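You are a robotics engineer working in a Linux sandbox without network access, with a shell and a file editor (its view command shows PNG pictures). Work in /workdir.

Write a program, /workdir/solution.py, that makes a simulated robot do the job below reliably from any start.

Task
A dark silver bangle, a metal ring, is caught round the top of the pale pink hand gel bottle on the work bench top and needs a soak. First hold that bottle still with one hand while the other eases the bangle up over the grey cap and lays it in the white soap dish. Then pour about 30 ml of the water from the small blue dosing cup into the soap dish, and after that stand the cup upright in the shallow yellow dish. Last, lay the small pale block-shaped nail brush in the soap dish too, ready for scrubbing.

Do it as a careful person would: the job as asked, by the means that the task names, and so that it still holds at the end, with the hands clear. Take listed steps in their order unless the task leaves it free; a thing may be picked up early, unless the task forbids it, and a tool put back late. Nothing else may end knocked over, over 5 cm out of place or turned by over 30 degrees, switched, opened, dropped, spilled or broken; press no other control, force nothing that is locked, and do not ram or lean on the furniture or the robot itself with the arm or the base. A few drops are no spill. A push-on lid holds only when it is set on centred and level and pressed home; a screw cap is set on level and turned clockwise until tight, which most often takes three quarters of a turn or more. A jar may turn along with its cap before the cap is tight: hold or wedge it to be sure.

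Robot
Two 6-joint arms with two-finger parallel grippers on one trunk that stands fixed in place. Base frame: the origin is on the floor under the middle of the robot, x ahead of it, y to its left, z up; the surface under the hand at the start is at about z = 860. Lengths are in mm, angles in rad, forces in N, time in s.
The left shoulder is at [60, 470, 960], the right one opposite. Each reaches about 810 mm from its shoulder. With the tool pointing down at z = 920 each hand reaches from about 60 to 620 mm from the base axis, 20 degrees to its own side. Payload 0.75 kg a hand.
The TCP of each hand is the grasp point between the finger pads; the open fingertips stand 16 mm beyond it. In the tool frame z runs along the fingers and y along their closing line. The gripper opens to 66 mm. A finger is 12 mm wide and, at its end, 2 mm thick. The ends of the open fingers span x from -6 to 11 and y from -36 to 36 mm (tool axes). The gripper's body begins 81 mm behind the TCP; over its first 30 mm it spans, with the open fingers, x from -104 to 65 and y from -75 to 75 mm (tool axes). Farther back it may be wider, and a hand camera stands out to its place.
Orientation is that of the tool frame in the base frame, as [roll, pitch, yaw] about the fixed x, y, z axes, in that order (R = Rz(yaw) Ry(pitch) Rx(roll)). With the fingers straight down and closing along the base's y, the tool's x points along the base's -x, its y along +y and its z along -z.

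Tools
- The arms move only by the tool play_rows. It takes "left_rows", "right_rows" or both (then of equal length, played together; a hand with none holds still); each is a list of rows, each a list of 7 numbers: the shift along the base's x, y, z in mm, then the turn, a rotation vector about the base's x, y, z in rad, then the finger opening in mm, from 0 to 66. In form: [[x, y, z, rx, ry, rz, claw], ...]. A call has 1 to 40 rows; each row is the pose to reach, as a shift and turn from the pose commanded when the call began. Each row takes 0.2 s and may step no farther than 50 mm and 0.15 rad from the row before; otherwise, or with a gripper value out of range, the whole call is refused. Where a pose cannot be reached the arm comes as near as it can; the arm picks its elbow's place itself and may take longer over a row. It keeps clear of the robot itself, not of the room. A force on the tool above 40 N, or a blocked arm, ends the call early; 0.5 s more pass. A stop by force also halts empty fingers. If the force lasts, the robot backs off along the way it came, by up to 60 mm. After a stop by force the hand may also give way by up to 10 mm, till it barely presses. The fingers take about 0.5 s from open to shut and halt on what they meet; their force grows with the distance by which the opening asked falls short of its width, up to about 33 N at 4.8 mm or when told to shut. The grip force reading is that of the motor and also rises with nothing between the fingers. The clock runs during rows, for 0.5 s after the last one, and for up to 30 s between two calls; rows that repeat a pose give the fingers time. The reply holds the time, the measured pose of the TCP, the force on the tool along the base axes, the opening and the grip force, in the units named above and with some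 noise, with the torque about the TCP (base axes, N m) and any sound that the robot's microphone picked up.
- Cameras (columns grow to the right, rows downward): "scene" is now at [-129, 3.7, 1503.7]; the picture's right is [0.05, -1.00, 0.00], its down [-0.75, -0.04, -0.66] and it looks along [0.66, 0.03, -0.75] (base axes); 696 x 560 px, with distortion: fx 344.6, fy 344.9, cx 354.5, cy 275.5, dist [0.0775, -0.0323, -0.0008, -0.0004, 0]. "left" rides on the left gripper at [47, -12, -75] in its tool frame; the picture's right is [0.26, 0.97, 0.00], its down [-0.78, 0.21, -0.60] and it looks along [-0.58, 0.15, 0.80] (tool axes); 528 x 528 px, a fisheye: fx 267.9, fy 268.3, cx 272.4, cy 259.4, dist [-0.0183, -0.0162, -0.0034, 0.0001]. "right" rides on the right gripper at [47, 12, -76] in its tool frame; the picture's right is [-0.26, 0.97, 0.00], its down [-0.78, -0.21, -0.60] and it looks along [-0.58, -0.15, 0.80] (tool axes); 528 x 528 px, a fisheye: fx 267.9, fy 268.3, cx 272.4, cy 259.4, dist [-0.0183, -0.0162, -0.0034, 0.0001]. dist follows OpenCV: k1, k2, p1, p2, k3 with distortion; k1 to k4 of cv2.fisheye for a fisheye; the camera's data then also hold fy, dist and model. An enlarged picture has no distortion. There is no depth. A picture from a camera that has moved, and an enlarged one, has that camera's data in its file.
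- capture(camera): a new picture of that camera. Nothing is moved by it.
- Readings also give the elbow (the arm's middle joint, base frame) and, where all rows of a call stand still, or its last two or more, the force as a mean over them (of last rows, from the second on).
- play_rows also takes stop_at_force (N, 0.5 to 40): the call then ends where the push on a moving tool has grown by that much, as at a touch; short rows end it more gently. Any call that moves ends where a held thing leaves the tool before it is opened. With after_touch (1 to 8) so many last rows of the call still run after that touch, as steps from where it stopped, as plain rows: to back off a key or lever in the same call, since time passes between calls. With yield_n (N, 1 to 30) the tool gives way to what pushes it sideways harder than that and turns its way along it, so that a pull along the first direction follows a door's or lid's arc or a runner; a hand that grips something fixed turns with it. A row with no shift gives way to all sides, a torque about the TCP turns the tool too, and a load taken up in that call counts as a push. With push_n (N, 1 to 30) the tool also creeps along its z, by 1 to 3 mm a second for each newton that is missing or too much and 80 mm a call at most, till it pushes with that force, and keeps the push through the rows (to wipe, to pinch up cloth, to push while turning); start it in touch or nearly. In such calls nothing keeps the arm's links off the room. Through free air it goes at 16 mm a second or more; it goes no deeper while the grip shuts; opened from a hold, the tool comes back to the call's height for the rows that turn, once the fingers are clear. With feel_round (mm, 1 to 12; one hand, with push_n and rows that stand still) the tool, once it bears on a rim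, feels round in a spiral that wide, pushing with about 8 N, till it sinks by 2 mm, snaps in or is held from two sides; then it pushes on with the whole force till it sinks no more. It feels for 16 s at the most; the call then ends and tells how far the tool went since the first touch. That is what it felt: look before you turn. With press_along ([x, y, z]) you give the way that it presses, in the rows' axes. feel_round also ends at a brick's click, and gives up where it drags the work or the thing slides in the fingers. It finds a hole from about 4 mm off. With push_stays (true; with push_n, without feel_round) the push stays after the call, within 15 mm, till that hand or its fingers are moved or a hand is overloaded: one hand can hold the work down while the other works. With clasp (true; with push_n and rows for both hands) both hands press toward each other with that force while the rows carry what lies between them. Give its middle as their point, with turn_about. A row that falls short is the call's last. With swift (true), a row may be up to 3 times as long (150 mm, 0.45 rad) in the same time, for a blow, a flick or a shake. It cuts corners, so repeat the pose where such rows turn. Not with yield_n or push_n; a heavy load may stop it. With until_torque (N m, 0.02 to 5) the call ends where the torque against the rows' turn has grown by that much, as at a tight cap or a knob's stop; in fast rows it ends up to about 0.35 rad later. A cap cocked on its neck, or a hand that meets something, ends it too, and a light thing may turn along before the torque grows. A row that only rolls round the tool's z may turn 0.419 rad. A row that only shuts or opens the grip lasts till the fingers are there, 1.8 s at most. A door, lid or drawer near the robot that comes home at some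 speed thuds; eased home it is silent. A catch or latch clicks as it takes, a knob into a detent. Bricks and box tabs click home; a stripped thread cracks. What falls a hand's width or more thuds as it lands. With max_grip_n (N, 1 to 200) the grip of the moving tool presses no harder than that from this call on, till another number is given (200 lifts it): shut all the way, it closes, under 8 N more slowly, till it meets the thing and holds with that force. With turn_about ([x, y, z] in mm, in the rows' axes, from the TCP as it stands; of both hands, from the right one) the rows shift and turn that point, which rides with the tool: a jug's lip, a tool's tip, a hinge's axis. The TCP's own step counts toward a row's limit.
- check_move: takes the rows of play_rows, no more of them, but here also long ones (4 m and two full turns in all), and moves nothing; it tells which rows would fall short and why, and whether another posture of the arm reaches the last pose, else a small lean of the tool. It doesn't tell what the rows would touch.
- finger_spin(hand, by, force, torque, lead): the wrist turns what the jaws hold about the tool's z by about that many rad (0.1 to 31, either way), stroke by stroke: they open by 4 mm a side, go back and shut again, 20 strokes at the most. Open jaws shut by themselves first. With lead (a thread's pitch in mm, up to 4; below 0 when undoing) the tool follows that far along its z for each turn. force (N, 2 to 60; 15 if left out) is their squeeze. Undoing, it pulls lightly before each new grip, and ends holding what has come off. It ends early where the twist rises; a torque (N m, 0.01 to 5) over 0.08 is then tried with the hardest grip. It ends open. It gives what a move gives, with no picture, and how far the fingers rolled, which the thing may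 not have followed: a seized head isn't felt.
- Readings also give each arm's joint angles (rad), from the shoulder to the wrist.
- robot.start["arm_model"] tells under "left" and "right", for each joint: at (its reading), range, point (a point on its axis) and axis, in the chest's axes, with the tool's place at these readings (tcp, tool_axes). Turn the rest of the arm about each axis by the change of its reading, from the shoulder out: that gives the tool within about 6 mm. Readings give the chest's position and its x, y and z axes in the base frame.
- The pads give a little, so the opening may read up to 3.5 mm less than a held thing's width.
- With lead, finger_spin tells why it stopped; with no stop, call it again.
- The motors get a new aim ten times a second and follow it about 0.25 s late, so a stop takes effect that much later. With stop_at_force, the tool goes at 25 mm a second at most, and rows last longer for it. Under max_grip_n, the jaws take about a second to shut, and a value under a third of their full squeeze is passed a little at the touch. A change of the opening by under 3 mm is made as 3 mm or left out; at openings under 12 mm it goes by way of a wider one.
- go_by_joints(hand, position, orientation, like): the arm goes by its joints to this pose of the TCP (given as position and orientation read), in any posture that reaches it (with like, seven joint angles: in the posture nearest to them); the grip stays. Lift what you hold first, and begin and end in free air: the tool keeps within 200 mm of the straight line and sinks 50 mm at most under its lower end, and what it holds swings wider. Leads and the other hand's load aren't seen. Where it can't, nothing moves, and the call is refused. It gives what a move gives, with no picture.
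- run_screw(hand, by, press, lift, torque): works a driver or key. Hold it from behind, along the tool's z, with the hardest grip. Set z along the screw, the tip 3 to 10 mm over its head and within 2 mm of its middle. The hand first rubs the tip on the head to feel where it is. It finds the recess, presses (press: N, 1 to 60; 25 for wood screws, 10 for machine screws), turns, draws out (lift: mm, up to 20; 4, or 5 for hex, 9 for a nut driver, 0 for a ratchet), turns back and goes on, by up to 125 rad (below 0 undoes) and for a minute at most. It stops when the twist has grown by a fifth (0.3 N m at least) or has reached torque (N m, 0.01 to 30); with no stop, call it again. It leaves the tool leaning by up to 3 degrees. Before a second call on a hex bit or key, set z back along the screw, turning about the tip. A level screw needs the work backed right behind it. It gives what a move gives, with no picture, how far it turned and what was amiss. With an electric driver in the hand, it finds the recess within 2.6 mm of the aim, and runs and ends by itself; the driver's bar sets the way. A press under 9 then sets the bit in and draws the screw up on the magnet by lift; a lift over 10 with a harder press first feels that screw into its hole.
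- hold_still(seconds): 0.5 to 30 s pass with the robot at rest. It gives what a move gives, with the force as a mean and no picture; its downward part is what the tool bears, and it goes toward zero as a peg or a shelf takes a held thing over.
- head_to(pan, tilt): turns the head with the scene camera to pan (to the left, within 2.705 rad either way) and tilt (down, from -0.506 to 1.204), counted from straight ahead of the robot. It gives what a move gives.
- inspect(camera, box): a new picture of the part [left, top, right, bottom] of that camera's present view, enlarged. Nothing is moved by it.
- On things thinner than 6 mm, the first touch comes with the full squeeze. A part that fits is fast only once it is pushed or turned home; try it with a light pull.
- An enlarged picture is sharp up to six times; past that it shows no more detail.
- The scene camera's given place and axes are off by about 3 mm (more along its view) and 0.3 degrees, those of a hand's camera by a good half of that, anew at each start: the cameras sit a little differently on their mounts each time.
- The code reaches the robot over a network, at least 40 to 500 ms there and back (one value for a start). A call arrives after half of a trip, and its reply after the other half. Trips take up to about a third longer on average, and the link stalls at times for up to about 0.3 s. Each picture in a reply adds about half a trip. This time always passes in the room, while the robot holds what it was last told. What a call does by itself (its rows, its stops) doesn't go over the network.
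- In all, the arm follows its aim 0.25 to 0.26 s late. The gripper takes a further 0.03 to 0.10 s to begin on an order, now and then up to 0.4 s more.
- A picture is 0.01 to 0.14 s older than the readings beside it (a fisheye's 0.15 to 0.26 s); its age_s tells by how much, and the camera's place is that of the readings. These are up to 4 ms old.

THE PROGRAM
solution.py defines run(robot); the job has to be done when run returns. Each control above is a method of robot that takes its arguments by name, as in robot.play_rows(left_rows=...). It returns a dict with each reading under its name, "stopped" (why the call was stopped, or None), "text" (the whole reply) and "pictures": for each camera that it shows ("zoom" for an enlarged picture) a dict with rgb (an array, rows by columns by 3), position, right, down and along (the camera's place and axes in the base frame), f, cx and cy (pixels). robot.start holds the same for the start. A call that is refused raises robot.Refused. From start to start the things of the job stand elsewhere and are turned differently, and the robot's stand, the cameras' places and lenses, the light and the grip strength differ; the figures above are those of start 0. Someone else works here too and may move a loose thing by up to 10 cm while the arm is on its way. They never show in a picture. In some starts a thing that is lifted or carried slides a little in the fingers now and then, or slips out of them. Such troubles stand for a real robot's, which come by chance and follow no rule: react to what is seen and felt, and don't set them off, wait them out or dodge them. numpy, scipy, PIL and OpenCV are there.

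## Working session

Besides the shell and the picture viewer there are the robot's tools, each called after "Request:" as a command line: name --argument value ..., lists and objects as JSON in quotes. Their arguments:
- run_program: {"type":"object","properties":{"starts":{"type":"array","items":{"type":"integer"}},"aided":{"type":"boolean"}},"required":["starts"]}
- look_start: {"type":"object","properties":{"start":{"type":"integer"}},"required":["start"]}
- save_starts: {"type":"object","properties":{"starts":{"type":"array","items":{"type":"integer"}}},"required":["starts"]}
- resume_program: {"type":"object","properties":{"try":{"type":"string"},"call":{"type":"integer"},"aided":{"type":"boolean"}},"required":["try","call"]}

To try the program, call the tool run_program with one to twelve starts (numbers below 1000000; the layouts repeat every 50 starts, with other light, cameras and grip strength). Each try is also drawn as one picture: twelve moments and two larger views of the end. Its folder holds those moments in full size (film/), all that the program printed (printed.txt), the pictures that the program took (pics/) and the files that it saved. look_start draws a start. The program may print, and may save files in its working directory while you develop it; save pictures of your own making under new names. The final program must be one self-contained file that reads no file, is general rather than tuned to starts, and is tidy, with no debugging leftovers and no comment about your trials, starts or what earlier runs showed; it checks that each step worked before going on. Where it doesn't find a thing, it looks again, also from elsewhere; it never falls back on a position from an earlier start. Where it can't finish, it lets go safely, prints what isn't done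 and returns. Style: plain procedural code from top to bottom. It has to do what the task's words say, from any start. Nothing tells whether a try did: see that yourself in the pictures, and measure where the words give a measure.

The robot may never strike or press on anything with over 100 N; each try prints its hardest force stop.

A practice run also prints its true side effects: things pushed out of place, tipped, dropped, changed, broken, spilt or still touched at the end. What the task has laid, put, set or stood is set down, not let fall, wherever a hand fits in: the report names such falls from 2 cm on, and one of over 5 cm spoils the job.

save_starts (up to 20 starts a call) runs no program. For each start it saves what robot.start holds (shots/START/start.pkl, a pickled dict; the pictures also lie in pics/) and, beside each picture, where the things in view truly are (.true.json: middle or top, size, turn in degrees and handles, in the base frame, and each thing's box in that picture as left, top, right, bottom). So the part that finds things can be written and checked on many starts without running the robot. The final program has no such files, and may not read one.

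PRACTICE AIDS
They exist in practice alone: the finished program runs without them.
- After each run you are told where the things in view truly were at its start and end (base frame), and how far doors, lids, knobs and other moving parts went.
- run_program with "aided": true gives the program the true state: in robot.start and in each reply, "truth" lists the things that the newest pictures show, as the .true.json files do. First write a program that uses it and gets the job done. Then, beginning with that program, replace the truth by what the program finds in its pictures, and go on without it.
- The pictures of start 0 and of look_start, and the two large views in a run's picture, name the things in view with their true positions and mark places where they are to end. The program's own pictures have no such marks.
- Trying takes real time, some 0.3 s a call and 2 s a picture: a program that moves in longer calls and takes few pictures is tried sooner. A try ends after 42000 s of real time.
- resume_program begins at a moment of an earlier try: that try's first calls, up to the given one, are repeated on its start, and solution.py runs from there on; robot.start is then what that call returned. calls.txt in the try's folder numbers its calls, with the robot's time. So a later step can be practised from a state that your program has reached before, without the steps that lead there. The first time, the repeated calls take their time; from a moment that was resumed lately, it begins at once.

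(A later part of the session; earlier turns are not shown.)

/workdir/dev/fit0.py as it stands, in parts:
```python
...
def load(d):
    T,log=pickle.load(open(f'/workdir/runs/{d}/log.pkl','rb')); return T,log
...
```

```bash
cd /workdir; cat dev/fits.py dev/replay.py dev/resurvey.py dev/zooms.py dev/mock.py; cat runs/013_start209/printed.txt; cat runs/013_start210/printed.txt
```

```text
# usage: fits.py run [indices or substring...] -> montage of recorded fits
import sys; sys.path.insert(0,'/workdir/dev')
from lib import *
def load(run):
    R=pickle.load(open(f'/workdir/runs/{run}/rec.pkl','rb')); return R
def view_from(f):
    v=view_of({**f['pic'],'rgb':cv2.imdecode(f['rgb'],1)}); v['pose']=f['pic']['pose']; v['hidden']=cv2.imdecode(f['hidden'],0); return v
def drawn(f,label=''):
    v=view_from(f)
    im=overlay(v,[(n,f['motion']@p) for n,p in f['things']])
    if im.shape[1]>600: im=np.ascontiguousarray(im[:,68:628])
    cv2.putText(im,'%s %s %.2f'%(label,f['things'][0][0],f['match']),(5,22),0,.75,(255,0,255),2); return im
if __name__=='__main__':
    ims=[]
    for run in sys.argv[1].split(','):
        F=load(run)['fits']
        for k,f in enumerate(F):
            if any((a.isdigit() and int(a)==k) or (not a.isdigit() and a in f['phase']+':'+f['things'][0][0]) for a in sys.argv[2:]): ims.append(drawn(f,run.split('start')[1]+'/%d'%k))
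    cols=min(len(ims),4 if len(ims)<=12 else 5); tile(ims,cols,min(528,1700//cols))
# replay recorded looks (old runs: read poses from err.pkl) through the present look()
import sys; sys.path.insert(0,'/workdir/dev')
import lib, collections
from fits import *
D=pickle.load(open('/workdir/dev/err.pkl','rb')); st=pickle.load(open('/workdir/shots/0/start.pkl','rb'))
FIT=lib.fit
def one(key):
    run,side=key; F=load(run)['fits']; mount=inverse(read_pose(st,side))@view_of(st['pictures'][side])['pose']; out=[]; last=None; n=0
    arm=SimpleNamespace(side=side,error=np.zeros(12),doubt=READING_DOUBT,load=None,read=None)
    for d in D[key]:
        f=F[d['k']]; ph=d['phase'].split('/')[0][:5]+d['phase'].split('/')[-2][:8]
        if arm.read is not None:
            s=step_between(arm.read,d['read']); arm.doubt=arm.doubt+DRIFT*(max(np.linalg.norm(s[:3]),330*np.linalg.norm(s[3:])) if ph==last else 1000)
        n=n+1 if ph==last else 1; last=ph; arm.read=d['read']; v=view_from(f); v['pose']=tool_of(arm)@mount; lib.hand_view=lambda a:v; got=[]
        def fit_(*a): r=FIT(*a); got.append((r,a[3])); return r
        lib.fit=fit_; job=SimpleNamespace(things={'bottle':pose_of([0,0,0]),**dict(f['things'])}); t=time.time()
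        try: lib.look(job,arm,d['name']); ok=1
        except Setback: ok=0
        (m,s),search=got[0]; c=d['centre']; true=stepped(d['read'],d['meas'])
        rest=carried(tool_of(arm)@inverse(true),c)-c
        out.append((ph+str(min(n,3)),run[-3:],d['k'],ok,s,d['match'],np.linalg.norm(carried(m,c)-c),search,np.linalg.norm(rest),time.time()-t))
    return out
if __name__=='__main__':
    from multiprocessing import Pool
    R=sum(Pool(2).map(one,list(D)),[]); S=collections.defaultdict(list)
    for r in R:
        S[r[0]].append(r[4:])
        if not r[3] or r[8]>3 or r[4]<.52: print(r[:4],np.round(r[4:],2))
    for k,a in S.items():
        a=np.array(a); print('%-16s n %2d match min %.2f med %.2f (old %.2f) miss %.0f/%.0f search %.0f rest %.1f/%.1f  %.1fs'%(k,len(a),a[:,0].min(),np.median(a[:,0]),np.median(a[:,1]),np.median(a[:,2]),a[:,2].max(),np.median(a[:,3]),np.median(a[:,4]),a[:,4].max(),np.median(a[:,5])))
import sys; sys.path.insert(0,'/workdir/dev')
from zooms import *
import collections
def one(pattern):
    out=[]
    for run,k,f,T in pictures(pattern,lambda f:f['phase'].endswith('seen_from_head') and f['pic']['f']>1000):
        if run=='121' and k>100 or run in('123','131') and k>20: continue
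        n,g=f['things'][0]; v=view_from(f); job=SimpleNamespace(things={} if f['t']<12 else T); t=time.time()
        s,p=placed(job,v,n,g); d=np.hypot(*(p[:2,3]-T[n][:2,3])) if p is not None else 999
        yaw=abs((np.degrees(bearing(p[:,0])-bearing(T[n][:,0]))+90)%180-90) if n in OBLONG and p is not None else 0
        out.append((n,run,k,s,d,yaw,np.hypot(*(g[:2,3]-T[n][:2,3])),time.time()-t))
    return out
if __name__=='__main__':
    from multiprocessing import Pool
    S=collections.defaultdict(list)
    for r in sum(Pool(2).map(one,[os.path.basename(r) for r in sorted(glob.glob('/workdir/runs/011_*'))]),[]):
        S[r[0],r[6]<45].append(r[3:])
        if r[6]<45 and (r[4]>8 or r[5]>6): print(r[:3],np.round(r[3:],2))
    for k,a in sorted(S.items()):
        a=np.array(a); print(k,len(a),'match %.2f %.2f %.2f  d %.1f/%.1f yaw %.1f guess off %.0f time %.1f/%.1f'%(a[:,0].min(),np.median(a[:,0]),a[:,0].max(),np.median(a[:,1]),a[:,1].max(),a[:,2].max(),a[:,3].max(),np.median(a[:,4]),a[:,4].max()))
# collect all zoom + scene pictures of recorded runs with the truth at that time
import sys,os; sys.path.insert(0,'/workdir/dev')
from fits import *
def pictures(pattern,want):
    for run in sorted(glob.glob(f'/workdir/runs/{pattern}')):
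        R=load(os.path.basename(run)); seen=set()
        for k,f in enumerate(R['fits']):
            if not want(f): continue
            key=(f['t'],round(f['pic']['cx']/40),round(f['pic']['cy']/40),f['things'][0][0])
            if key in seen: continue
            seen.add(key); T={}
            for t,c,th in R['truth']:
                if t<=f['t']+.01: T.update(truth_poses(th))
            yield run.split('start')[1],k,f,T
import sys; sys.path.insert(0,'/workdir/dev')
import lib, collections
from lib import *
L=pickle.load(open('/workdir/dev/layouts.pkl','rb'))
def clutter_pts(th):
    pts={}
    for t in th:
        if 'size' not in t or t['name'] in NAMES.values() or t['name'].endswith(' cap') or t['centre'][2]<850 or t['centre'][2]>1050: continue
        s=np.array(t['size'])/2
        if t['name']=='measuring jug':
            c=np.array(t['centre']); h=np.array(t['handles'][0]); d=unit((h-c)*[1,1,0])
            p=np.vstack([surface([(60,0),(60,145)])+[c[0],c[1],860]]+[np.linspace(c*[1,1,0]+r*d+890*UP,c*[1,1,0]+r*d+995*UP,12) for r in(70,80,90)])
        else: p=carried(pose_of(t['centre'],turned(np.radians(t['yaw'])*UP)),block(-s,s,10))
        pts[t['name'],tuple(t['centre'])]=p
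    return np.vstack(list(pts.values()))
class Refused(Exception): pass
def trial(i,verbose=False,change=None):
    P,th=L[i]; P={k:v.copy() for k,v in P.items()}
    if change: change(P)
    st=pickle.load(open(f'/workdir/shots/{i}/start.pkl','rb')); cl=cKDTree(clutter_pts(th))
    tool={h:read_pose(st,h) for h in('left','right')}; width={'left':66,'right':66}; S=SimpleNamespace(t=0,job=None,notes=[],worst=collections.defaultdict(lambda:(1e9,'')))
    def phase():
        f=sys._getframe(); n=[]
        while f: n.append(f.f_code.co_name); f=f.f_back
        return '/'.join(x for x in n[::-1] if x not in('<module>','trial','run','managed','move','play','play_rows','phase','low','<lambda>','main','mapstar','worker','_bootstrap','_launch','__init__','_Popen','start','_repopulate_pool_static','_repopulate_pool','Pool','pick','cheapest'))
    def low(key,v):
        if v<S.worst[key][0]: S.worst[key]=(v,phase())
    def play_rows(left_rows=None,right_rows=None,max_grip_n=None):
        h='left' if left_rows else 'right'; rows=np.array(left_rows or right_rows); arm=getattr(S.job,h); base=tool[h]
        d=np.diff(np.vstack([np.zeros(6),rows[:,:6]]),axis=0)
        assert len(rows)<=40 and np.linalg.norm(d[:,:3],axis=1).max()<=50 and np.linalg.norm(d[:,3:],axis=1).max()<=0.15
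        S.t+=0.2*len(rows)+0.8; o='right' if h=='left' else 'left'
        trees={n:cKDTree(carried(p,SHAPES[n])) for n,p in S.job.things.items()}; ot=cKDTree(carried(tool[o],np.vstack([HAND,finger_points(width[o])])))
        q0=joints_at(h,base)
        for r in rows:
            p=stepped(base,r[:6]); q=joints_at(h,p); body=carried(p,HAND); fing=carried(p,np.vstack([finger_points(max(width[h],0)),load_points(arm.load,arm.hold)]))
            low('-reach',-np.linalg.norm(wrist_of(h,p))); low('bend',np.degrees(q[4])); low('-bend',-np.degrees(q[4])); low('-dq',-np.degrees(abs(q-q0).max())); q0=q
            low('-twist',-np.degrees(abs(q[[3,5]]).max()))
            low('bench',body[:,2].min()-BENCH); low('clutter',cl.query(np.vstack([body,fing]),distance_upper_bound=80)[0].min()); low('hands',ot.query(np.vstack([body,fing]),distance_upper_bound=80)[0].min())
            for n,t in trees.items():
                low('body',t.query(body,distance_upper_bound=60)[0].min())
                ph=phase(); ok=(n in('bottle','bangle') and any(k in ph for k in('hold_bottle','ease_off','let_go_of'))) or (n in('soap dish','bangle','brush') and 'lay_in' in ph) or (n=='cup' and('take_cup' in ph or 'stand_cup/release' in ph)) or (n=='yellow dish' and 'stand_cup' in ph) or(n=='brush' and 'take_brush' in ph) or (n=='soap dish' and 'pour' in ph) or 'pick_up' in ph
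                if not ok: low('ends',t.query(fing,distance_upper_bound=60)[0].min())
            if arm.load=='cup' and phase().split('/')[-1]!='pour': low('-cuptilt',-np.degrees(tilt_of(p@arm.hold)))
        tool[h]=p; arm.slack=np.zeros(6)
        if rows[-1,6]==0:
            if not arm.load and S.job.holder is not arm:
                n=min(trees,key=lambda n:np.linalg.norm(centre_of(n,S.job.things[n])-p[:3,3])+(0 if n!='soap dish' else 100)); width[h]={'bottle':57,'bangle':7,'cup':47,'brush':getattr(S,'width',22)}[n]
        else: width[h]=rows[-1,6]
        r={'stopped':None,h+'_width':width[h],h+'_position':p[:3,3],h+'_orientation':Rotation.from_matrix(p[:3,:3]).as_euler('xyz')}
        return r
    robot=SimpleNamespace(start=st,play_rows=play_rows,head_to=lambda **k:None,Refused=Refused)
    def survey(job,*needed):
        S.job=job
        if not job.things: job.things.update(P); job.filled=job.water=44.3
        for arm in(job.left,job.right):
            if arm is not job.holder: lib.park(job,arm)
        job.clutter=cl
        for n in('bangle','brush'):
            if n in job.things and n in job.lifted and n not in job.laid:
                S.notes.append('%s drop %.0f tilt %.0f'%(n,job.things[n][2,3]-BENCH-IN_DISH[n],np.degrees(tilt_of(job.things[n])))); job.laid.add(n)
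                job.things[n]=shifted(job.things['soap dish'],IN_DISH[n]*UP)
    lib.survey=survey; lib.friction_at=lambda *a:np.zeros(6)
    def look(job,arm,name):
        S.t+=0.9; s=carried(inverse(tool_of(arm)@arm.eye),centre_of(name,job.things[name])); low('-offaxis',-np.degrees(angle_between(s,UP)))
    lib.look=look; lib.check_load=lambda *a:None; lib.hand_view=lambda a:None; lib.zoom_on=lambda *a:None; lib.scene_view=lambda *a:None
    lib.fit=lambda *a:(np.eye(4),1); lib.water_seen=lambda *a:14.3
    def cheapest_(job,arm,options,width,touched=(),limit=COST_LIMIT):
        c,poses=best_of(job,arm.side,room_for(job,arm,touched),options,end_points(arm,width)); ph=phase().replace('/cheapest_','')
        if -c<S.worst['-cost'][0] and 'rise' not in ph: S.worst['-cost']=(-c,ph)
        if verbose:
            p=poses[-1]; print('   %-60s %s cost %.1f az %.0f lean %.0f at %s'%(ph,arm.side[0],c,np.degrees(bearing(p[:,2])),np.degrees(np.arccos(-p[2,2])),(p[:3,3]-BENCH*UP).round(0)),'q',np.degrees(joints_at(arm.side,p)).round(0))
        if c>limit: raise Setback('no way '+ph)
        return poses
    def handiest_(job,name,grasps):
        t=time.time(); r=HANDIEST(job,name,grasps); S.width=r[4]-1; S.notes.append('[%s w%.0f lean %.0f %.1fs]'%(r[0].side[0],r[4],np.degrees(np.arccos(-r[2][2,2])),time.time()-t)); return r
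    lib.cheapest=cheapest_; lib.handiest=handiest_; out=[]; lib.print=lambda *a:out.append(' '.join(map(str,a)))
    lib.run(robot)
    return i,S.t,S.notes,dict(S.worst),out
HANDIEST=lib.handiest
LIM={'-reach':-590,'bend':12,'-bend':-122,'-dq':-35,'-twist':-170,'bench':16,'clutter':18,'hands':12,'body':11,'ends':9,'-cuptilt':-24,'-cost':-12,'-offaxis':-56}
def show(r,all=False):
    i,t,notes,w,out=r; print(i,'t %.0f'%t,*notes,*[o for o in out if not o.startswith('Done')],*['\n      %s %.0f %s'%(k,*v) for k,v in w.items() if all or v[0]<LIM[k]])
if __name__=='__main__':
    if len(sys.argv)==2: show(trial(int(sys.argv[1]),True),True)
    else:
        from multiprocessing import Pool
        for r in Pool(2).imap(trial,list(map(int,sys.argv[1:])) or range(50)): show(r)
0 INJECT ('drop', 'brush', 'take_brush', 0.9)
188 Setback: the right hand does not see the brush where it was
229 Setback: the brush has slipped out of the fingers
260 Setback: the brush has slipped out of the fingers
294 Setback: the brush has slipped out of the fingers
385 Setback: the brush is not found
385 Not done: laying the brush in the soap dish
0 INJECT ('drop', 'brush', 'lay_in_soap_dish/travel', 0.4)
196 Setback: the brush has slipped out of the fingers
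271 Setback: the brush is not found
345 Setback: the brush is not found
420 Setback: the brush is not found
493 Setback: the brush is not found
493 Not done: laying the brush in the soap dish
```

```bash
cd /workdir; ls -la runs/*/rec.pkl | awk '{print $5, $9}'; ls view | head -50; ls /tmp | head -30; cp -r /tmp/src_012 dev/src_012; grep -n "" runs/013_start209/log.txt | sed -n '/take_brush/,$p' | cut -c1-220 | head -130
```

```text
33445261 runs/010_start0/rec.pkl
31470658 runs/011_start101/rec.pkl
31881467 runs/011_start108/rec.pkl
30250240 runs/011_start113/rec.pkl
36114926 runs/011_start114/rec.pkl
33046600 runs/011_start123/rec.pkl
32604654 runs/011_start131/rec.pkl
32873788 runs/011_start137/rec.pkl
31185621 runs/011_start138/rec.pkl
34144208 runs/011_start140/rec.pkl
32607890 runs/012_start152/rec.pkl
30532323 runs/012_start156/rec.pkl
31831186 runs/012_start158/rec.pkl
33799215 runs/012_start163/rec.pkl
35217276 runs/012_start164/rec.pkl
31514796 runs/012_start169/rec.pkl
31785388 runs/012_start173/rec.pkl
33051422 runs/012_start181/rec.pkl
33101874 runs/012_start190/rec.pkl
29838627 runs/012_start198/rec.pkl
31541206 runs/013_start200/rec.pkl
33047719 runs/013_start211/rec.pkl
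32623727 runs/013_start220/rec.pkl
28067085 runs/013_start227/rec.pkl
22740672 runs/013_start229/rec.pkl
a.png
bash_jobs.1000
bash_tool_2a2edc7d-a02b-432b-9297-4ae0106f9cc9
cl.py
cl2.py
cl3.py
cmp.py
r106.py
src_011
src_012
src_run010
t1.py
t2.py
ub.py
v.py
1:  0.0 #0 PRINT INJECT ('drop', 'brush', 'take_brush', 0.9)
2:  4.9 #2 move soak_bangle/survey/park/travel l to [300. 480. 290.] miss(tool) [ 0.4  4.3 -5.6] 1.2deg w 65.9 F [-7.1 -1.8 -8.2]
3:  7.9 #3 move soak_bangle/survey/park/travel r to [ 300. -480.  290.] miss(tool) [-2.2 -1.4 -3.7] 0.9deg w 65.9 F [ 2.5  0.9 -7.1]
4:  7.9 #5 FIT 0 soak_bangle/survey/find/seen_from_head/placed bottle match 0.63 d [27.6 -5.1 -0. ] rot [-0. -0. -0.] search 27
5:  7.9 #6 FIT 1 soak_bangle/survey/find/seen_from_head/placed soap dish match 0.65 d [-0.5  0.4 -0. ] rot [ 0.  -0.  -1.9] search 27
6:  7.9 #7 FIT 2 soak_bangle/survey/find/seen_on_bottle bangle match 0.60 d [-1.   0.2 -1. ] rot [ 1.5 -0.7 -0. ] search 0
7:  7.9 #8 FIT 3 soak_bangle/survey/find/seen_from_head/placed cup match 0.59 d [ 0.7 -0.6  0. ] rot [ 0. -0.  0.] search 27
8:  7.9 #9 FIT 4 soak_bangle/survey/find/seen_from_head/placed yellow dish match 0.52 d [4.3 0.2 0. ] rot [ 0.  -0.  -3.5] search 27
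9:  7.9 #10 FIT 5 soak_bangle/survey/find/seen_from_head/placed brush match 0.82 d [ 0.5 -1.5  0. ] rot [ 0.  -0.  -3.3] search 27
10:  7.9 #10 THINGS {'bottle': [448, -201, 0], 'soap dish': [430, -60, 0], 'bangle': [448, -201, 95], 'cup': [435, 181, 0], 'yellow dish': [324, 124, 0], 'brush': [313, -104, 0]}
11:  7.9 #10 plan soak_bangle/hold_bottle r cost 1.0 az 70 lean 68 reach 339
12:  7.9 #10 plan soak_bangle/hold_bottle/lookout r cost 0.6 az 70 lean 68 reach 422
13: 16.9 #11 move soak_bangle/hold_bottle/travel r to [ 423.9 -266.5  200. ] miss(tool) [5.2 2.3 4.8] 0.9deg w 65.9 F [-12.3  -3.9  -3.6]
14: 16.9 #12 FIT 6 soak_bangle/hold_bottle/look bottle match 0.74 d [-4.1  2.1  7.6] rot [ 1.6  0.9 -0. ] search 45
15: 16.9 #12    err r [ 2.5  0.1 -6.2] [-1.3 -0.8  0.4] joints [-0.2  0.1  0.   1.2 -0.4  0.3] cart [ 1.4  1.9 -3.6]
16: 22.1 #13 move soak_bangle/hold_bottle r to [ 423.9 -266.5   83.1] miss(tool) [-0.2  2.1 -2.2] 0.4deg w 65.9 F [2.  1.3 7.4]
17: 22.1 #14 FIT 7 soak_bangle/hold_bottle/look bottle match 0.63 d [ 0.2 -2.4 -6.8] rot [-0.   0.7 -0. ] search 27
18: 22.1 #14    err r [-0.4  4.3 -1.8] [-0.7 -1.2  1.7] joints [-0.   0.  -0.   1.5  0.6  0.8] cart [ 4.1  3.1 -0.1]
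19: 25.5 #15 move soak_bangle/hold_bottle r to [ 432.9 -241.7   72.4] miss(tool) [-0.3 -0.4 -0.2] 0.3deg w 65.9 F [-9.9 -2.9  1.7]
20: 25.5 #16 FIT 8 soak_bangle/hold_bottle/look bottle match 0.60 d [ 0.1 -1.   0.1] rot [ 1.7  0.3 -0. ] search 18
21: 25.5 #16    err r [-0.5  5.2 -1.4] [-1.1 -1.5  1.8] joints [-0.1  0.  -0.   1.5  0.6  1.1] cart [4.  3.7 0.1]
22: 28.5 #17 move soak_bangle/hold_bottle r to [ 447.6 -201.1   55. ] miss(tool) [ 1.8  0.5 -0.3] 0.1deg w 65.9 F [-10.9  -5.4   4.2]
23: 29.9 #18 CLAW soak_bangle/hold_bottle/grip r 0.0 15 -> 54.2 grip 13.1
24: 29.9 #18 plan soak_bangle/ease_off_bottle l cost 2.8 az -60 lean 63 reach 577
25: 29.9 #18 plan soak_bangle/ease_off_bottle/lookout l cost 0.7 az -60 lean 58 reach 552
26: 33.5 #19 move soak_bangle/ease_off_bottle/travel l to [347.5 183.1 247.8] miss(tool) [-0.1 -4.2  4.8] 0.8deg w 24.1 F [-6.6  9.4 -5.6]
27: 37.3 #20 move soak_bangle/ease_off_bottle/travel l to [ 395.4 -118.   200. ] miss(tool) [  0.4 -11.4   8.3] 1.9deg w 24.1 F [-11.1  17.6  -3.4]
28: 37.3 #20 move soak_bangle/ease_off_bottle/travel l to [ 395.4 -118.   200. ] miss(tool) [  0.4 -11.4   8.3] 1.9deg w 24.1 F [-11.1  17.6  -3.4]
29: 37.3 #21 FIT 9 soak_bangle/ease_off_bottle/look front of bangle match 0.71 d [-5.3  0.1  2.4] rot [-1.7 -3.1  0. ] search 45
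30: 37.3 #21    err l [ 6.4 -1.  -0.5] [0.2 1.7 1. ] joints [-0.4  0.  -0.   0.5  0.4  0.9] cart [ 3.5 -3.6  1. ]
31: 41.7 #22 move soak_bangle/ease_off_bottle l to [ 410.4 -144.   119.6] miss(tool) [ 0.3  0.1 -1.1] 0.3deg w 24.1 F [-8.3 18.1  0.5]
32: 41.7 #23 FIT 10 soak_bangle/ease_off_bottle/look front of bangle match 0.66 d [-0.1 -0.1  0.4] rot [-1.8 -1.3  0. ] search 20
33: 41.7 #23    err l [ 7.2 -1.  -0.3] [0.5 2.  1.1] joints [-0.4  0.  -0.   0.5  0.6  0.9] cart [ 3.8 -4.1  1.9]
34: 44.7 #24 move soak_bangle/ease_off_bottle l to [ 421.8 -163.8  105.3] miss(tool) [-0.3 -2.1  2.2] 0.2deg w 24.1 F [-12.   23.2  -1.3]
35: 44.7 #25 FIT 11 soak_bangle/ease_off_bottle/look front of bangle match 0.71 d [ 0.3 -0.2  1.1] rot [-1.8 -0.9 -0. ] search 18
36: 44.7 #25    err l [ 7.  -0.8 -1.1] [0.8 2.1 1.1] joints [-0.4  0.1 -0.   0.6  0.7  0.9] cart [ 3.7 -4.2  1.7]
37: 47.0 #26 move soak_bangle/ease_off_bottle l to [ 425.2 -169.7  101. ] miss(tool) [-1.   0.7 -0.2] 0.4deg w 24.1 F [-14.3  23.   -1.3]
38: 48.8 #27 CLAW soak_bangle/ease_off_bottle/take/grip l 0.0 25 -> 9.2 grip 21.1
39: 51.6 #28 move soak_bangle/ease_off_bottle l to [ 424.3 -168.1  153.9] miss(tool) [ 0.3 -2.8  3.9] 0.2deg w 9.2 F [ 14.7 -25.9   0.3]
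40: 51.6 #28 plan soak_bangle/lay_in_soap_dish/rise l cost 1.6 az -60 lean 62 reach 575
41: 53.5 #29 move soak_bangle/lay_in_soap_dish/rise l to [ 404.5 -148.6  200. ] miss(tool) [0.6 2.  0.7] 0.3deg w 9.2 F [  7.5 -10.8  -3.8]
42: 53.5 #29 plan soak_bangle/lay_in_soap_dish/plan l cost 8.4 az -55 lean 24 reach 574
43: 53.5 #29 plan soak_bangle/lay_in_soap_dish/lookout l cost 1.6 az -55 lean 24 reach 574
44: 56.3 #30 move soak_bangle/lay_in_soap_dish/travel l to [375.1   2.  200. ] miss(tool) [ -1.1   5.3 -12.5] 1.3deg w 9.2 F [ 3.9 -7.  -3.1]
45: 56.3 #31 HOLD 12 soak_bangle/lay_in_soap_dish/look bangle matches 0.55>0.71 d [-1.   0.   1.5] rot [ 1.  -0.4 -0.1] w 9.2
46: 56.3 #31 FIT 13 soak_bangle/lay_in_soap_dish/look soap dish match 0.93 d [-5.1  4.6  5.5] rot [ 4.9 -0.7 -2.6] search 27
47: 56.3 #31    err l [ 6.9 -2.1 -4.1] [-0.2  1.6  2.5] joints [-0.3  0.   0.   0.2 -0.1  1.9] cart [ 4.6 -3.1 -3.7]
48: 59.9 #32 move soak_bangle/lay_in_soap_dish l to [409.1 -47.4 103.1] miss(tool) [ 1.4 -4.2  2.6] 0.7deg w 9.2 F [-12.7  17.8  -3.6]
49: 59.9 #33 HOLD 14 soak_bangle/lay_in_soap_dish/look bangle matches 0.45>0.80 d [ 0.1 -1.7  1.9] rot [ 3.9  4.  -1.2] w 9.2
50: 59.9 #33 FIT 15 soak_bangle/lay_in_soap_dish/look soap dish match 0.90 d [-0.6 -1.5  0.2] rot [2.7 2.9 0.2] search 20
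51: 59.9 #33    err l [ 7.2  0.1 -4.7] [-0.5  1.2  2.4] joints [-0.4  0.   0.   0.2 -0.1  1.8] cart [ 4.  -1.6 -4.7]
52: 59.9 #33 plan soak_bangle/lay_in_soap_dish/plan l cost 6.0 az -85 lean 32 reach 561
53: 64.5 #34 move soak_bangle/lay_in_soap_dish l to [422.6 -36.4 101.4] miss(tool) [-1.1  1.   1.9] 1.2deg w 9.2 F [-15.9  17.5  -4.2]
54: 64.5 #35 HOLD 16 soak_bangle/lay_in_soap_dish/look bangle matches 0.70>0.71 kept w 9.2
55: 64.5 #35 FIT 17 soak_bangle/lay_in_soap_dish/look soap dish match 0.84 d [ 1.  -0.6  0.7] rot [-1.6  2.3 -8. ] search 20
56: 64.5 #35    err l [ 5.6  0.2 -5. ] [0.2 1.4 3.9] joints [-0.5  0.   0.   0.1 -0.4  2.6] cart [ 0.4 -2.2 -5.1]
57: 67.7 #36 move soak_bangle/lay_in_soap_dish l to [422.6 -36.4  50.7] miss(tool) [-0.2 -1.1 -0.4] 0.6deg w 9.2 F [ 1.3 -1.3  5.2]
58: 69.2 #37 CLAW soak_bangle/lay_in_soap_dish/release l 18.2 None -> 18.3 grip 0.1
59: 70.8 #38 move soak_bangle/lay_in_soap_dish/release l to [420.4  -8.7  92.1] miss(tool) [2.8 2.7 0.1] 0.4deg w 18.3 F [ 15.2 -16.9  -1.3]
60: 71.9 #39 CLAW soak_bangle/let_go_of_bottle/release r 66.0 None -> 65.9 grip 0.0
61: 73.5 #40 move soak_bangle/let_go_of_bottle/release r to [ 432.  -248.    74.3] miss(tool) [-0.6  1.5 -0.2] 0.6deg w 65.9 F [13.4  3.5 -8.6]
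62: 73.5 #40 plan soak_bangle/survey/park/rise l cost 0.4 az -86 lean 32 reach 557
63: 75.2 #41 move soak_bangle/survey/park/rise l to [402.2  10.4 200. ] miss(tool) [ 0.9  4.  -0.9] 0.5deg w 18.3 F [ 1.6 -2.2 -7.1]
64: 79.1 #42 move soak_bangle/survey/park/travel l to [351.7 243.8 246.4] miss(tool) [-3.5  0.9 -9.1] 1.8deg w 18.3 F [10.5 -8.6  5.5]
65: 83.3 #43 move soak_bangle/survey/park/travel l to [300. 480. 290.] miss(tool) [-1.8  1.9 -3.7] 1.0deg w 18.3 F [-8.2 -2.4 -9.8]
66: 83.3 #43 move soak_bangle/survey/park/travel l to [300. 480. 290.] miss(tool) [-1.8  1.9 -3.7] 1.0deg w 18.3 F [-8.2 -2.4 -9.8]
67: 83.3 #43 plan soak_bangle/survey/park/rise r cost 0.0 az 70 lean 68 reach 357
68: 85.2 #44 move soak_bangle/survey/park/rise r to [ 430.6 -247.4  200. ] miss(tool) [ 1.7 -3.7 -0.4] 0.6deg w 65.9 F [ 1.6  1.4 -9.4]
69: 89.7 #45 move soak_bangle/survey/park/travel r to [ 300. -480.  290.] miss(tool) [-0.4  2.1 -7.3] 1.1deg w 65.9 F [-5.9  0.7 -6.9]
70: 89.7 #46 FIT 18 soak_bangle/survey/unmoved bottle match 0.77 d [ 6.  -0.4 -0. ] rot [ 0. -0. -0.] search 0
71: 89.7 #47 FIT 19 soak_bangle/survey/find/seen_from_head/placed bottle match 0.68 d [ 2.7 -0.5  0. ] rot [-0.  0. -0.] search 27
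72: 89.7 #48 FIT 20 soak_bangle/survey/find/seen_from_head/placed soap dish match 0.70 d [ 0.  0. -0.] rot [ 0.  -0.   0.2] search 27
73: 89.7 #49 FIT 21 soak_bangle/survey/find/seen_on_bottle bangle match 0.12 d [-0.2 -0.3 -0.1] rot [ 1.6 -1.6 -0. ] search 0
74: 89.7 #50 INDISH bangle True
75: 89.7 #50 FIT 22 soak_bangle/survey/unmoved cup match 0.82 d [-0.4  0.1 -0. ] rot [-0.  0.  0.] search 0
76: 89.7 #50 FIT 23 soak_bangle/survey/unmoved yellow dish match 0.82 d [-1.3  1.1  0. ] rot [ 0.  -0.   0.1] search 0
77: 89.7 #50 FIT 24 soak_bangle/survey/unmoved brush match 0.97 d [0.5 1.2 0. ] rot [-0.  -0.   0.4] search 0
78: 89.7 #50 THINGS {'bottle': [450, -202, 0], 'soap dish': [430, -60, 0], 'cup': [435, 181, 0], 'yellow dish': [324, 124, 0], 'brush': [313, -104, 0], 'bangle': [430, -60, 12]}
79: 89.7 #51 FIT 25 pour_water/survey/unmoved bottle match 0.77 d [ 3.3  0.1 -0. ] rot [ 0. -0. -0.] search 0
80: 89.7 #52 FIT 26 pour_water/survey/find/seen_from_head/placed soap dish match 0.70 d [-0. -0. -0.] rot [ 0.  -0.  -0.1] search 27
81: 89.7 #53 FIT 27 pour_water/survey/find/seen_from_head/placed cup match 0.61 d [ 0. -0.  0.] rot [ 0. -0.  0.] search 27
82: 89.7 #53 FIT 28 pour_water/survey/unmoved yellow dish match 0.81 d [-1.3  1.1  0. ] rot [ 0.  -0.   0.1] search 0
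83: 89.7 #53 FIT 29 pour_water/survey/unmoved brush match 0.97 d [0.5 1.1 0. ] rot [-0.  -0.   0.4] search 0
84: 89.7 #53 THINGS {'bottle': [450, -202, 0], 'soap dish': [430, -60, 0], 'cup': [435, 181, 0], 'yellow dish': [324, 124, 0], 'brush': [313, -104, 0], 'bangle': [430, -60, 12]}
85: 89.7 #54 FIT 30 pour_water/measure_standing_water cup match 0.60 d [-0.  0.  0.] rot [ 0. -0.  0.] search 0
86: 89.7 #54 WATER 43.8 tilt 0.0
87: 89.7 #54 plan pour_water/take_cup l cost 0.1 az -58 lean 54 reach 330
88: 89.7 #54 plan pour_water/take_cup/lookout l cost 0.5 az -58 lean 54 reach 442
89: 98.5 #55 move pour_water/take_cup/travel l to [402.2 232.6 200. ] miss(tool) [4.  0.  5.2] 1.5deg w 65.9 F [-10.2   6.   -3.9]
90: 98.5 #56 FIT 31 pour_water/take_cup/look cup match 0.66 d [ 2.2 -0.3 -5.7] rot [ 2.   0.2 -0. ] search 30
91: 98.5 #56    err l [ 1.7  1.8 -0.8] [-0.7  1.   4.1] joints [-0.6  0.   0.   0.3 -0.3  2.6] cart [-1.4 -0.5 -1. ]
92:102.2 #57 move pour_water/take_cup l to [402.2 232.6  82.1] miss(tool) [-0.3 -2.8 -2. ] 0.4deg w 65.9 F [-0.5 -1.9  6.8]
93:102.2 #58 FIT 32 pour_water/take_cup/look cup match 0.75 d [-4.2  4.9 -3.5] rot [-0. -0.  0.] search 26
94:102.2 #58    err l [ 6.1 -0.1  1.6] [-1.6  1.8  3.2] joints [-0.5 -0.  -0.1  0.5  0.5  2.5] cart [ 4.1 -1.6 -0.2]
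95:104.6 #59 move pour_water/take_cup l to [414.6 213.2  65.3] miss(tool) [0.4 0.1 0.8] 0.3deg w 65.9 F [-8.7  7.2  3.8]
96:104.6 #60 FIT 33 pour_water/take_cup/look cup match 0.74 d [-1.1  0.6  0.8] rot [1.1 1.1 0. ] search 18
97:104.6 #60    err l [ 7.2 -0.1  0.7] [-1.9  1.5  3.1] joints [-0.6 -0.  -0.1  0.6  0.6  2.4] cart [ 4.8 -1.5 -1.6]
98:107.0 #61 move pour_water/take_cup l to [434.7 181.4  38. ] miss(tool) [0.9 0.  0.6] 0.3deg w 65.9 F [-11.    5.9   3. ]
99:108.8 #62 CLAW pour_water/take_cup/take/grip l 0.0 12 -> 47.2 grip 10.7
100:110.7 #63 move pour_water/take_cup l to [435.  180.9  66.1] miss(tool) [0.8 0.4 1.3] 0.2deg w 47.2 F [ 1.  -1.1 -9.5]
101:110.7 #64 HOLD 34 pour_water/take_cup cup matches 0.48>0.78 d [0.3 0.1 2.2] rot [-0.4  1.4 -1.7] w 47.2
102:110.7 #64 plan pour_water/pour/pouring l cost 1.3 az -55 lean 47 reach 529
103:110.7 #64 plan pour_water/pour/rise l cost 0.0 az -58 lean 54 reach 393
104:114.1 #65 move pour_water/pour/rise l to [434.9 180.8 200. ] miss(tool) [-0.6  0.7  3.1] 0.3deg w 47.2 F [ 0.9 -2.6 -8.9]
105:114.1 #65 plan pour_water/pour/lookout l cost 0.6 az -55 lean 47 reach 529
106:117.6 #66 move pour_water/pour/travel l to [427.4  -0.3 200. ] miss(tool) [3.2 2.1 4.1] 0.5deg w 47.2 F [-10.6  13.9  -6.4]
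107:117.6 #67 HOLD 35 pour_water/pour/look cup matches 0.83>0.83 kept w 47.2
108:117.6 #67 FIT 36 pour_water/pour/look soap dish match 0.92 d [-0.7  0.2  3.2] rot [ 1.1 -0.7  0.2] search 25
109:117.6 #67    err l [ 8.2  2.8 -4.6] [-1.   1.9  3.4] joints [-0.6  0.  -0.1  0.6  0.8  2.5] cart [ 5.4 -1.5 -3.2]
110:121.4 #68 move pour_water/pour l to [462.3 -49.1 101.7] miss(tool) [5.9 0.1 0.2] 0.6deg w 47.2 F [-11.3  14.9  -1.1]
111:121.4 #69 HOLD 37 pour_water/pour/look cup matches 0.78>0.79 kept w 47.2
112:121.4 #69 FIT 38 pour_water/pour/look soap dish match 0.90 d [ 0.2 -0.4 -1.4] rot [ 0.5 -0.   0. ] search 20
113:121.4 #69    err l [ 8.8  3.5 -3.5] [-1.1  2.   3.5] joints [-0.6 -0.  -0.1  0.6  0.8  2.5] cart [ 5.3 -1.  -2.3]
114:121.4 #69 plan pour_water/pour/pouring l cost 0.0 az -55 lean 47 reach 529
115:123.7 #70 move pour_water/pour/settle l to [462.3 -49.1 101.7] miss(tool) [ 0.7 -1.2  1.1] 0.4deg w 47.2 F [-11.7  14.7  -0.3]
116:127.0 #71 move pour_water/pour l to [461.4 -50.  100.4] miss(tool) [-1.9  1.7  0.3] 1.9deg w 47.2 F [-10.1  11.8  -0.9]
117:131.1 #72 move pour_water/pour l to [461.9 -50.9 101.2] miss(tool) [ 0.4 -3.9  1.8] 1.3deg w 47.2 F [ 3.2 -3.7 -3.2]
118:137.1 #73 move pour_water/pour l to [461.4 -50.  100.4] miss(tool) [ 0.8  2.7 -1.3] 1.2deg w 47.0 F [ 14.4 -16.1  -2. ]
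119:137.1 #73 move pour_water/pour l to [461.4 -50.  100.4] miss(tool) [ 0.8  2.7 -1.3] 1.2deg w 47.0 F [ 14.4 -16.1  -2. ]
120:142.3 #74 move pour_water/pour l to [461.4 -50.  100.4] miss(tool) [-9.8  0.4 -9. ] 2.8deg w 47.0 F [-9.1 11.8 -3.9]
121:142.3 #74 plan pour_water/measure_held_water/rise l cost 0.3 az -53 lean 45 reach 547
122:144.3 #75 move pour_water/measure_held_water/rise l to [461.7 -19.9 200. ] miss(tool) [ 6.5 -0.3 10.2] 1.1deg w 47.0 F [-0.5 -1.2 -7.3]
123:144.3 #75 plan pour_water/measure_held_water l cost 0.1 az -75 lean 65 reach 547
124:148.6 #76 move pour_water/measure_held_water/travel l to [290. 150. 200.] miss(tool) [-12.5   5.4  -6.9] 1.4deg w 47.0 F [  8.4 -10.7   1.4]
125:148.6 #78 FIT 39 pour_water/measure_held_water cup match 0.87 d [-13.   -2.5  12.4] rot [-2.1 -0.5 -0.7] search 27
126:148.6 #78 WATER 12.1 tilt 22.0
127:148.6 #78 plan stand_cup/standings l cost 1.3 az -73 lean 55 reach 299
128:148.6 #78 plan stand_cup/lookout l cost 0.7 az -73 lean 55 reach 300
129:153.0 #79 move stand_cup/travel l to [290.9 209.3 200. ] miss(tool) [ 0.4 -0.1 -0.4] 0.4deg w 47.0 F [ 7.7 -7.2 -1.3]
130:153.0 #80 HOLD 40 stand_cup/look cup matches 0.81>0.83 kept w 47.0
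```

```bash
cd /workdir; sed -n '/lay_brush\/take_brush/,$p' runs/013_start209/log.txt | grep -v "survey/unmoved\|   err\|seen_from_above\|seen_from_head" | cut -c1-200 | head -90; head -5 runs/013_start209/calls.txt
```

```text
169.9 #96 plan lay_brush/take_brush r width 24 az 147 lean 0
169.9 #96 plan lay_brush/take_brush/lookout r cost 0.0 az 147 lean 0 reach 537
184.8 #97 move lay_brush/take_brush/travel r to [ 308.8 -101.1  200. ] miss(tool) [-2.1  1.6 10.3] 1.9deg w 42.8 F [-10.1 -16.5  -7.9]
184.8 #98 FIT 57 lay_brush/take_brush/look brush match 0.97 d [4.4 4.1 3.4] rot [-3.2 -2.5 -1.9] search 32
187.8 #99 move lay_brush/take_brush r to [ 308.8 -101.1   52.7] miss(tool) [-0.3  3.5 -0.4] 0.6deg w 42.8 F [2.1 2.4 4.9]
187.8 #100 FIT 58 lay_brush/take_brush/look brush match 0.10 d [-1.3 18.9  5.9] rot [-0.1 -0.1  0.4] search 21
187.8 #100 PRINT Setback: the right hand does not see the brush where it was
189.4 #101 CLAW step_back/release r 54.8 None -> 54.8 grip 0.1
190.8 #102 move step_back/release r to [ 306.6 -104.1   96.6] miss(tool) [ 0.4 -1.6 -1.5] 0.2deg w 54.8 F [-0.3  0.1 -9. ]
190.8 #102 plan step_back/survey/park/rise r cost 0.4 az -158 lean 0 reach 535
192.5 #103 move step_back/survey/park/rise r to [ 307.9 -103.   200. ] miss(tool) [ 0.3 -3.5  0.2] 0.2deg w 54.8 F [-10.6 -15.4  -9.7]
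198.8 #104 move step_back/survey/park/travel r to [ 300. -480.  290.] miss(tool) [-1.4 -1.6 -9.3] 1.6deg w 54.8 F [ -8.    0.8 -10.8]
198.8 #107 THINGS {'bottle': [450, -202, 0], 'soap dish': [430, -60, 0], 'yellow dish': [324, 124, 0], 'brush': [377, -143, 0], 'bangle': [430, -60, 12], 'cup': [321, 127, 3]}
198.8 #110 THINGS {'bottle': [450, -202, 0], 'soap dish': [429, -62, 0], 'yellow dish': [324, 124, 0], 'brush': [377, -143, 0], 'bangle': [430, -60, 12], 'cup': [321, 127, 3]}
198.8 #110 plan lay_brush/take_brush r width 24 az -19 lean 36
198.8 #110 plan lay_brush/take_brush/lookout r cost 1.5 az -19 lean 36 reach 532
211.4 #111 move lay_brush/take_brush/travel r to [ 319.3 -294.1  249.6] miss(tool) [-0.4  1.4  1.5] 0.7deg w 41.6 F [-8.3 -9.1 -8.1]
215.4 #112 move lay_brush/take_brush/travel r to [ 337.1 -106.6  200. ] miss(tool) [-4.5 -0.1  6.1] 1.3deg w 41.6 F [ -7.9 -13.6  -5.3]
215.4 #112 move lay_brush/take_brush/travel r to [ 337.1 -106.6  200. ] miss(tool) [-4.5 -0.1  6.1] 1.3deg w 41.6 F [ -7.9 -13.6  -5.3]
215.4 #113 FIT 76 lay_brush/take_brush/look brush match 0.98 d [-3.1  1.4 -3. ] rot [ 0.8  1.1 -0.5] search 40
219.0 #114 move lay_brush/take_brush r to [ 365.3 -138.4   51.9] miss(tool) [ 2.8  4.3 -0.7] 0.4deg w 41.6 F [1.2 3.9 5.7]
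219.0 #115 FIT 77 lay_brush/take_brush/look brush match 0.91 d [-1.3 -2.5 -3.6] rot [-3.7 -1.4 -1.4] search 23
221.2 #116 move lay_brush/take_brush r to [ 365.3 -138.4   16.9] miss(tool) [-0.2  0.7 -1. ] 0.3deg w 41.6 F [1.1 1.4 4.6]
222.9 #117 CLAW lay_brush/take_brush/take/grip r 0.0 15 -> 23.3 grip 14.2
224.3 #118 move lay_brush/take_brush r to [ 365.1 -138.3   48.4] miss(tool) [ 1.  -0.4  1.2] 0.3deg w 23.3 F [ 0.2  0.4 -9.3]
224.3 #118 INJECT drop brush at [ 366.7 -138.6   48.1]
229.3 #122 PRINT Setback: the brush has slipped out of the fingers
230.4 #123 CLAW step_back/release r 12.0 None -> 12.0 grip 0.1
231.8 #124 move step_back/release r to [ 341.7 -129.4   87.5] miss(tool) [-2.1  1.4  1.1] 0.4deg w 12.0 F [ 0.8  0.  -8.6]
231.8 #124 plan step_back/survey/park/rise r cost 0.3 az -19 lean 36 reach 489
233.6 #125 move step_back/survey/park/rise r to [ 340.2 -130.1  200. ] miss(tool) [ 0.  -3.2  0. ] 0.3deg w 12.0 F [ 1.9  1.2 -8.2]
237.2 #126 move step_back/survey/park/travel r to [ 320.8 -303.6  245.1] miss(tool) [-1.3 -1.4 -5.4] 1.4deg w 12.0 F [ 9.7 12.2  6.8]
241.0 #127 move step_back/survey/park/travel r to [ 300. -480.  290.] miss(tool) [-1.3 -2.6 -2.2] 0.7deg w 12.0 F [ 1.4  0.1 -6.3]
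241.0 #127 move step_back/survey/park/travel r to [ 300. -480.  290.] miss(tool) [-1.3 -2.6 -2.2] 0.7deg w 12.0 F [ 1.4  0.1 -6.3]
241.0 #129 INDISH brush False
241.0 #130 THINGS {'bottle': [450, -202, 0], 'soap dish': [429, -62, 0], 'yellow dish': [324, 124, 0], 'bangle': [430, -60, 12], 'cup': [321, 127, 3], 'brush': [380, -142, 0]}
241.0 #133 INDISH brush False
241.0 #134 THINGS {'bottle': [450, -202, 0], 'soap dish': [429, -62, 0], 'yellow dish': [324, 124, 0], 'bangle': [430, -60, 12], 'cup': [321, 127, 3], 'brush': [380, -142, 0]}
241.0 #134 plan lay_brush/take_brush r width 24 az -9 lean 36
241.0 #134 plan lay_brush/take_brush/lookout r cost 0.7 az -9 lean 36 reach 478
250.7 #135 move lay_brush/take_brush/travel r to [ 293.3 -143.1  200. ] miss(tool) [ 4.3 -0.   3.4] 1.5deg w 42.0 F [ -4.7 -14.8  -7.1]
250.7 #136 FIT 88 lay_brush/take_brush/look brush match 0.97 d [-3.9  3.2  2.8] rot [ 1.2  1.2 -0.3] search 30
253.9 #137 move lay_brush/take_brush r to [ 353.1 -138.6   49.5] miss(tool) [-0.4 -4.   0.3] 0.4deg w 42.0 F [-0.1  3.5  6.2]
253.9 #138 FIT 89 lay_brush/take_brush/look brush match 0.94 d [ 0.5 -1.  -2.6] rot [ 0.2 -1.3 -0. ] search 22
256.3 #139 move lay_brush/take_brush r to [ 373.6 -142.    21.3] miss(tool) [ 0.1  0.  -0.4] 0.2deg w 42.2 F [ -9.8 -12.4   5.6]
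258.1 #140 CLAW lay_brush/take_brush/take/grip r 0.0 15 -> 23.3 grip 13.4
260.5 #141 STOPPED stopped in row 6 (right hand): the held thing left the tool; the commanded pose is now the measured one
260.5 #141 PRINT Setback: the brush has slipped out of the fingers
261.6 #142 CLAW step_back/release r 12.0 None -> 12.0 grip 0.1
263.0 #143 move step_back/release r to [ 326.4 -135.5   83.7] miss(tool) [ 5.5 -1.5  8.6] 0.8deg w 12.0 F [ 1.1 -0.4 -9.9]
263.0 #143 plan step_back/survey/park/rise r cost 0.6 az -11 lean 36 reach 452
264.9 #144 move step_back/survey/park/rise r to [ 266.9 -136.4  200. ] miss(tool) [-1.   2.6 -0.9] 0.5deg w 12.0 F [ 1.4  0.3 -7.9]
268.4 #145 move step_back/survey/park/travel r to [ 300. -480.  290.] miss(tool) [-0.4  0.1 -4.7] 1.9deg w 12.0 F [ -9.1   2.7 -11.7]
268.4 #147 INDISH brush False
268.4 #148 THINGS {'bottle': [450, -202, 0], 'soap dish': [429, -62, 0], 'yellow dish': [324, 124, 0], 'bangle': [430, -60, 12], 'cup': [321, 127, 3], 'brush': [367, -138, 0]}
268.4 #151 INDISH brush False
268.4 #152 THINGS {'bottle': [450, -202, 0], 'soap dish': [430, -59, 0], 'yellow dish': [324, 124, 0], 'bangle': [430, -60, 12], 'cup': [321, 127, 3], 'brush': [367, -138, 0]}
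268.4 #152 plan lay_brush/take_brush r width 24 az 9 lean 13
268.4 #152 plan lay_brush/take_brush/lookout r cost 1.3 az 9 lean 13 reach 508
277.8 #153 move lay_brush/take_brush/travel r to [ 330.1 -308.8  247.3] miss(tool) [-1.   0.5  0.4] 1.2deg w 42.0 F [-8.6 -8.4 -6.1]
281.8 #154 move lay_brush/take_brush/travel r to [ 359.9 -137.7  200. ] miss(tool) [-1.1  0.5  5.1] 1.6deg w 42.0 F [ -9.1 -12.6  -5.5]
281.8 #154 move lay_brush/take_brush/travel r to [ 359.9 -137.7  200. ] miss(tool) [-1.1  0.5  5.1] 1.6deg w 42.0 F [ -9.1 -12.6  -5.5]
281.8 #155 FIT 100 lay_brush/take_brush/look brush match 0.97 d [ 4.4 -3.7  4.3] rot [-1.5 -0.9 -0.6] search 30
284.9 #156 move lay_brush/take_brush r to [ 359.9 -137.7   54.1] miss(tool) [-0.9  4.2 -0.4] 0.4deg w 42.0 F [1.3 1.4 5.7]
284.9 #157 FIT 101 lay_brush/take_brush/look brush match 0.98 d [ 0.9 -0.8 -3.5] rot [-0.3  0.3 -0.3] search 21
287.2 #158 move lay_brush/take_brush r to [ 359.9 -137.7   19.1] miss(tool) [-0.4  1.1 -0.3] 0.2deg w 42.0 F [1.4 1.5 6. ]
289.0 #159 CLAW lay_brush/take_brush/take/grip r 0.0 15 -> 23.3 grip 13.7
290.9 #160 move lay_brush/take_brush r to [ 359.9 -137.7   54.1] miss(tool) [-1.7 -3.6 -0.7] 0.3deg w 23.3 F [ -0.3   0.1 -10.4]
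290.9 #161 HOLD 102 lay_brush/take_brush brush matches 0.44>0.93 d [ 1.   1.9 -1.4] rot [2.8 3.1 1.3] w 23.3
290.9 #161 plan lay_brush/lay_in_soap_dish/rise r cost 0.6 az 9 lean 13 reach 483
293.9 #162 STOPPED stopped in row 7 (right hand): the held thing left the tool; the commanded pose is now the measured one
293.9 #162 PRINT Setback: the brush has slipped out of the fingers
297.6 #163 move step_back/survey/park/travel r to [ 300.5 -305.9  246.6] miss(tool) [-2.2 -0.5  8.5] 1.3deg w 0.0 F [9.1 8.3 5.5]
301.6 #164 move step_back/survey/park/travel r to [ 300. -480.  290.] miss(tool) [-1.  -1.9 -2.4] 0.7deg w 0.0 F [ -9.6   1.4 -11.3]
301.6 #164 move step_back/survey/park/travel r to [ 300. -480.  290.] miss(tool) [-1.  -1.9 -2.4] 0.7deg w 0.0 F [ -9.6   1.4 -11.3]
301.6 #166 INDISH brush False
301.6 #169 THINGS {'bottle': [450, -202, 0], 'soap dish': [430, -59, 0], 'yellow dish': [324, 124, 0], 'bangle': [430, -60, 12], 'cup': [321, 127, 3]}
301.6 #172 INDISH brush False
385.0 #193 PRINT Setback: the brush is not found
385.0 #193 PRINT Not done: laying the brush in the soap dish
1 1.2 s head_to
2 4.9 s play_rows
3 7.9 s play_rows
4 8.1 s capture
5 8.4 s inspect
```

```bash
cd /workdir; grep -l "slipped" runs/*/printed.txt | while read f; do echo $f; grep -c slipped $f; done | paste - -; python - <<'E'
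import json
t=json.load(open('/workdir/shots/9/pics/000_scene.true.json'))['things']
for x in t:
    if 'brush' in x['name'] or 'soap' in x['name']: print(x)
E
python - <<'E'
import pickle
R=pickle.load(open('/workdir/runs/012_start152/rec.pkl','rb'))
for x in R['truth'][-1][2]:
    if 'brush' in x['name'] or 'bangle' in x['name']: print(x)
E
```

```text
runs/013_start202/printed.txt	1
runs/013_start205/printed.txt	1
runs/013_start207/printed.txt	1
runs/013_start209/printed.txt	3
runs/013_start210/printed.txt	1
runs/013_start212/printed.txt	1
{'name': 'soap dish', 'top': [424.0, -61.0, 865.0], 'size': [70.0, 50.0], 'yaw': -95.0}
{'name': 'soap dish', 'centre': [424.0, -61.0, 883.0], 'size': [116.0, 90.0, 47.0], 'yaw': -95.0, 'tilt': 0, 'foot_top_z': [860.0, 907.0], 'box': [399, 283, 445, 317]}
{'name': 'nail brush', 'centre': [310.0, -103.0, 866.0], 'size': [50.0, 24.0, 13.0], 'yaw': -34.0, 'tilt': 0, 'foot_top_z': [860.0, 873.0], 'box': [425, 336, 445, 355]}
{'name': 'nail brush', 'centre': [449.0, 90.0, 877.0], 'size': [50.0, 24.0, 13.0], 'yaw': -124.0, 'tilt': 15, 'foot_top_z': [864.0, 891.0]}
```

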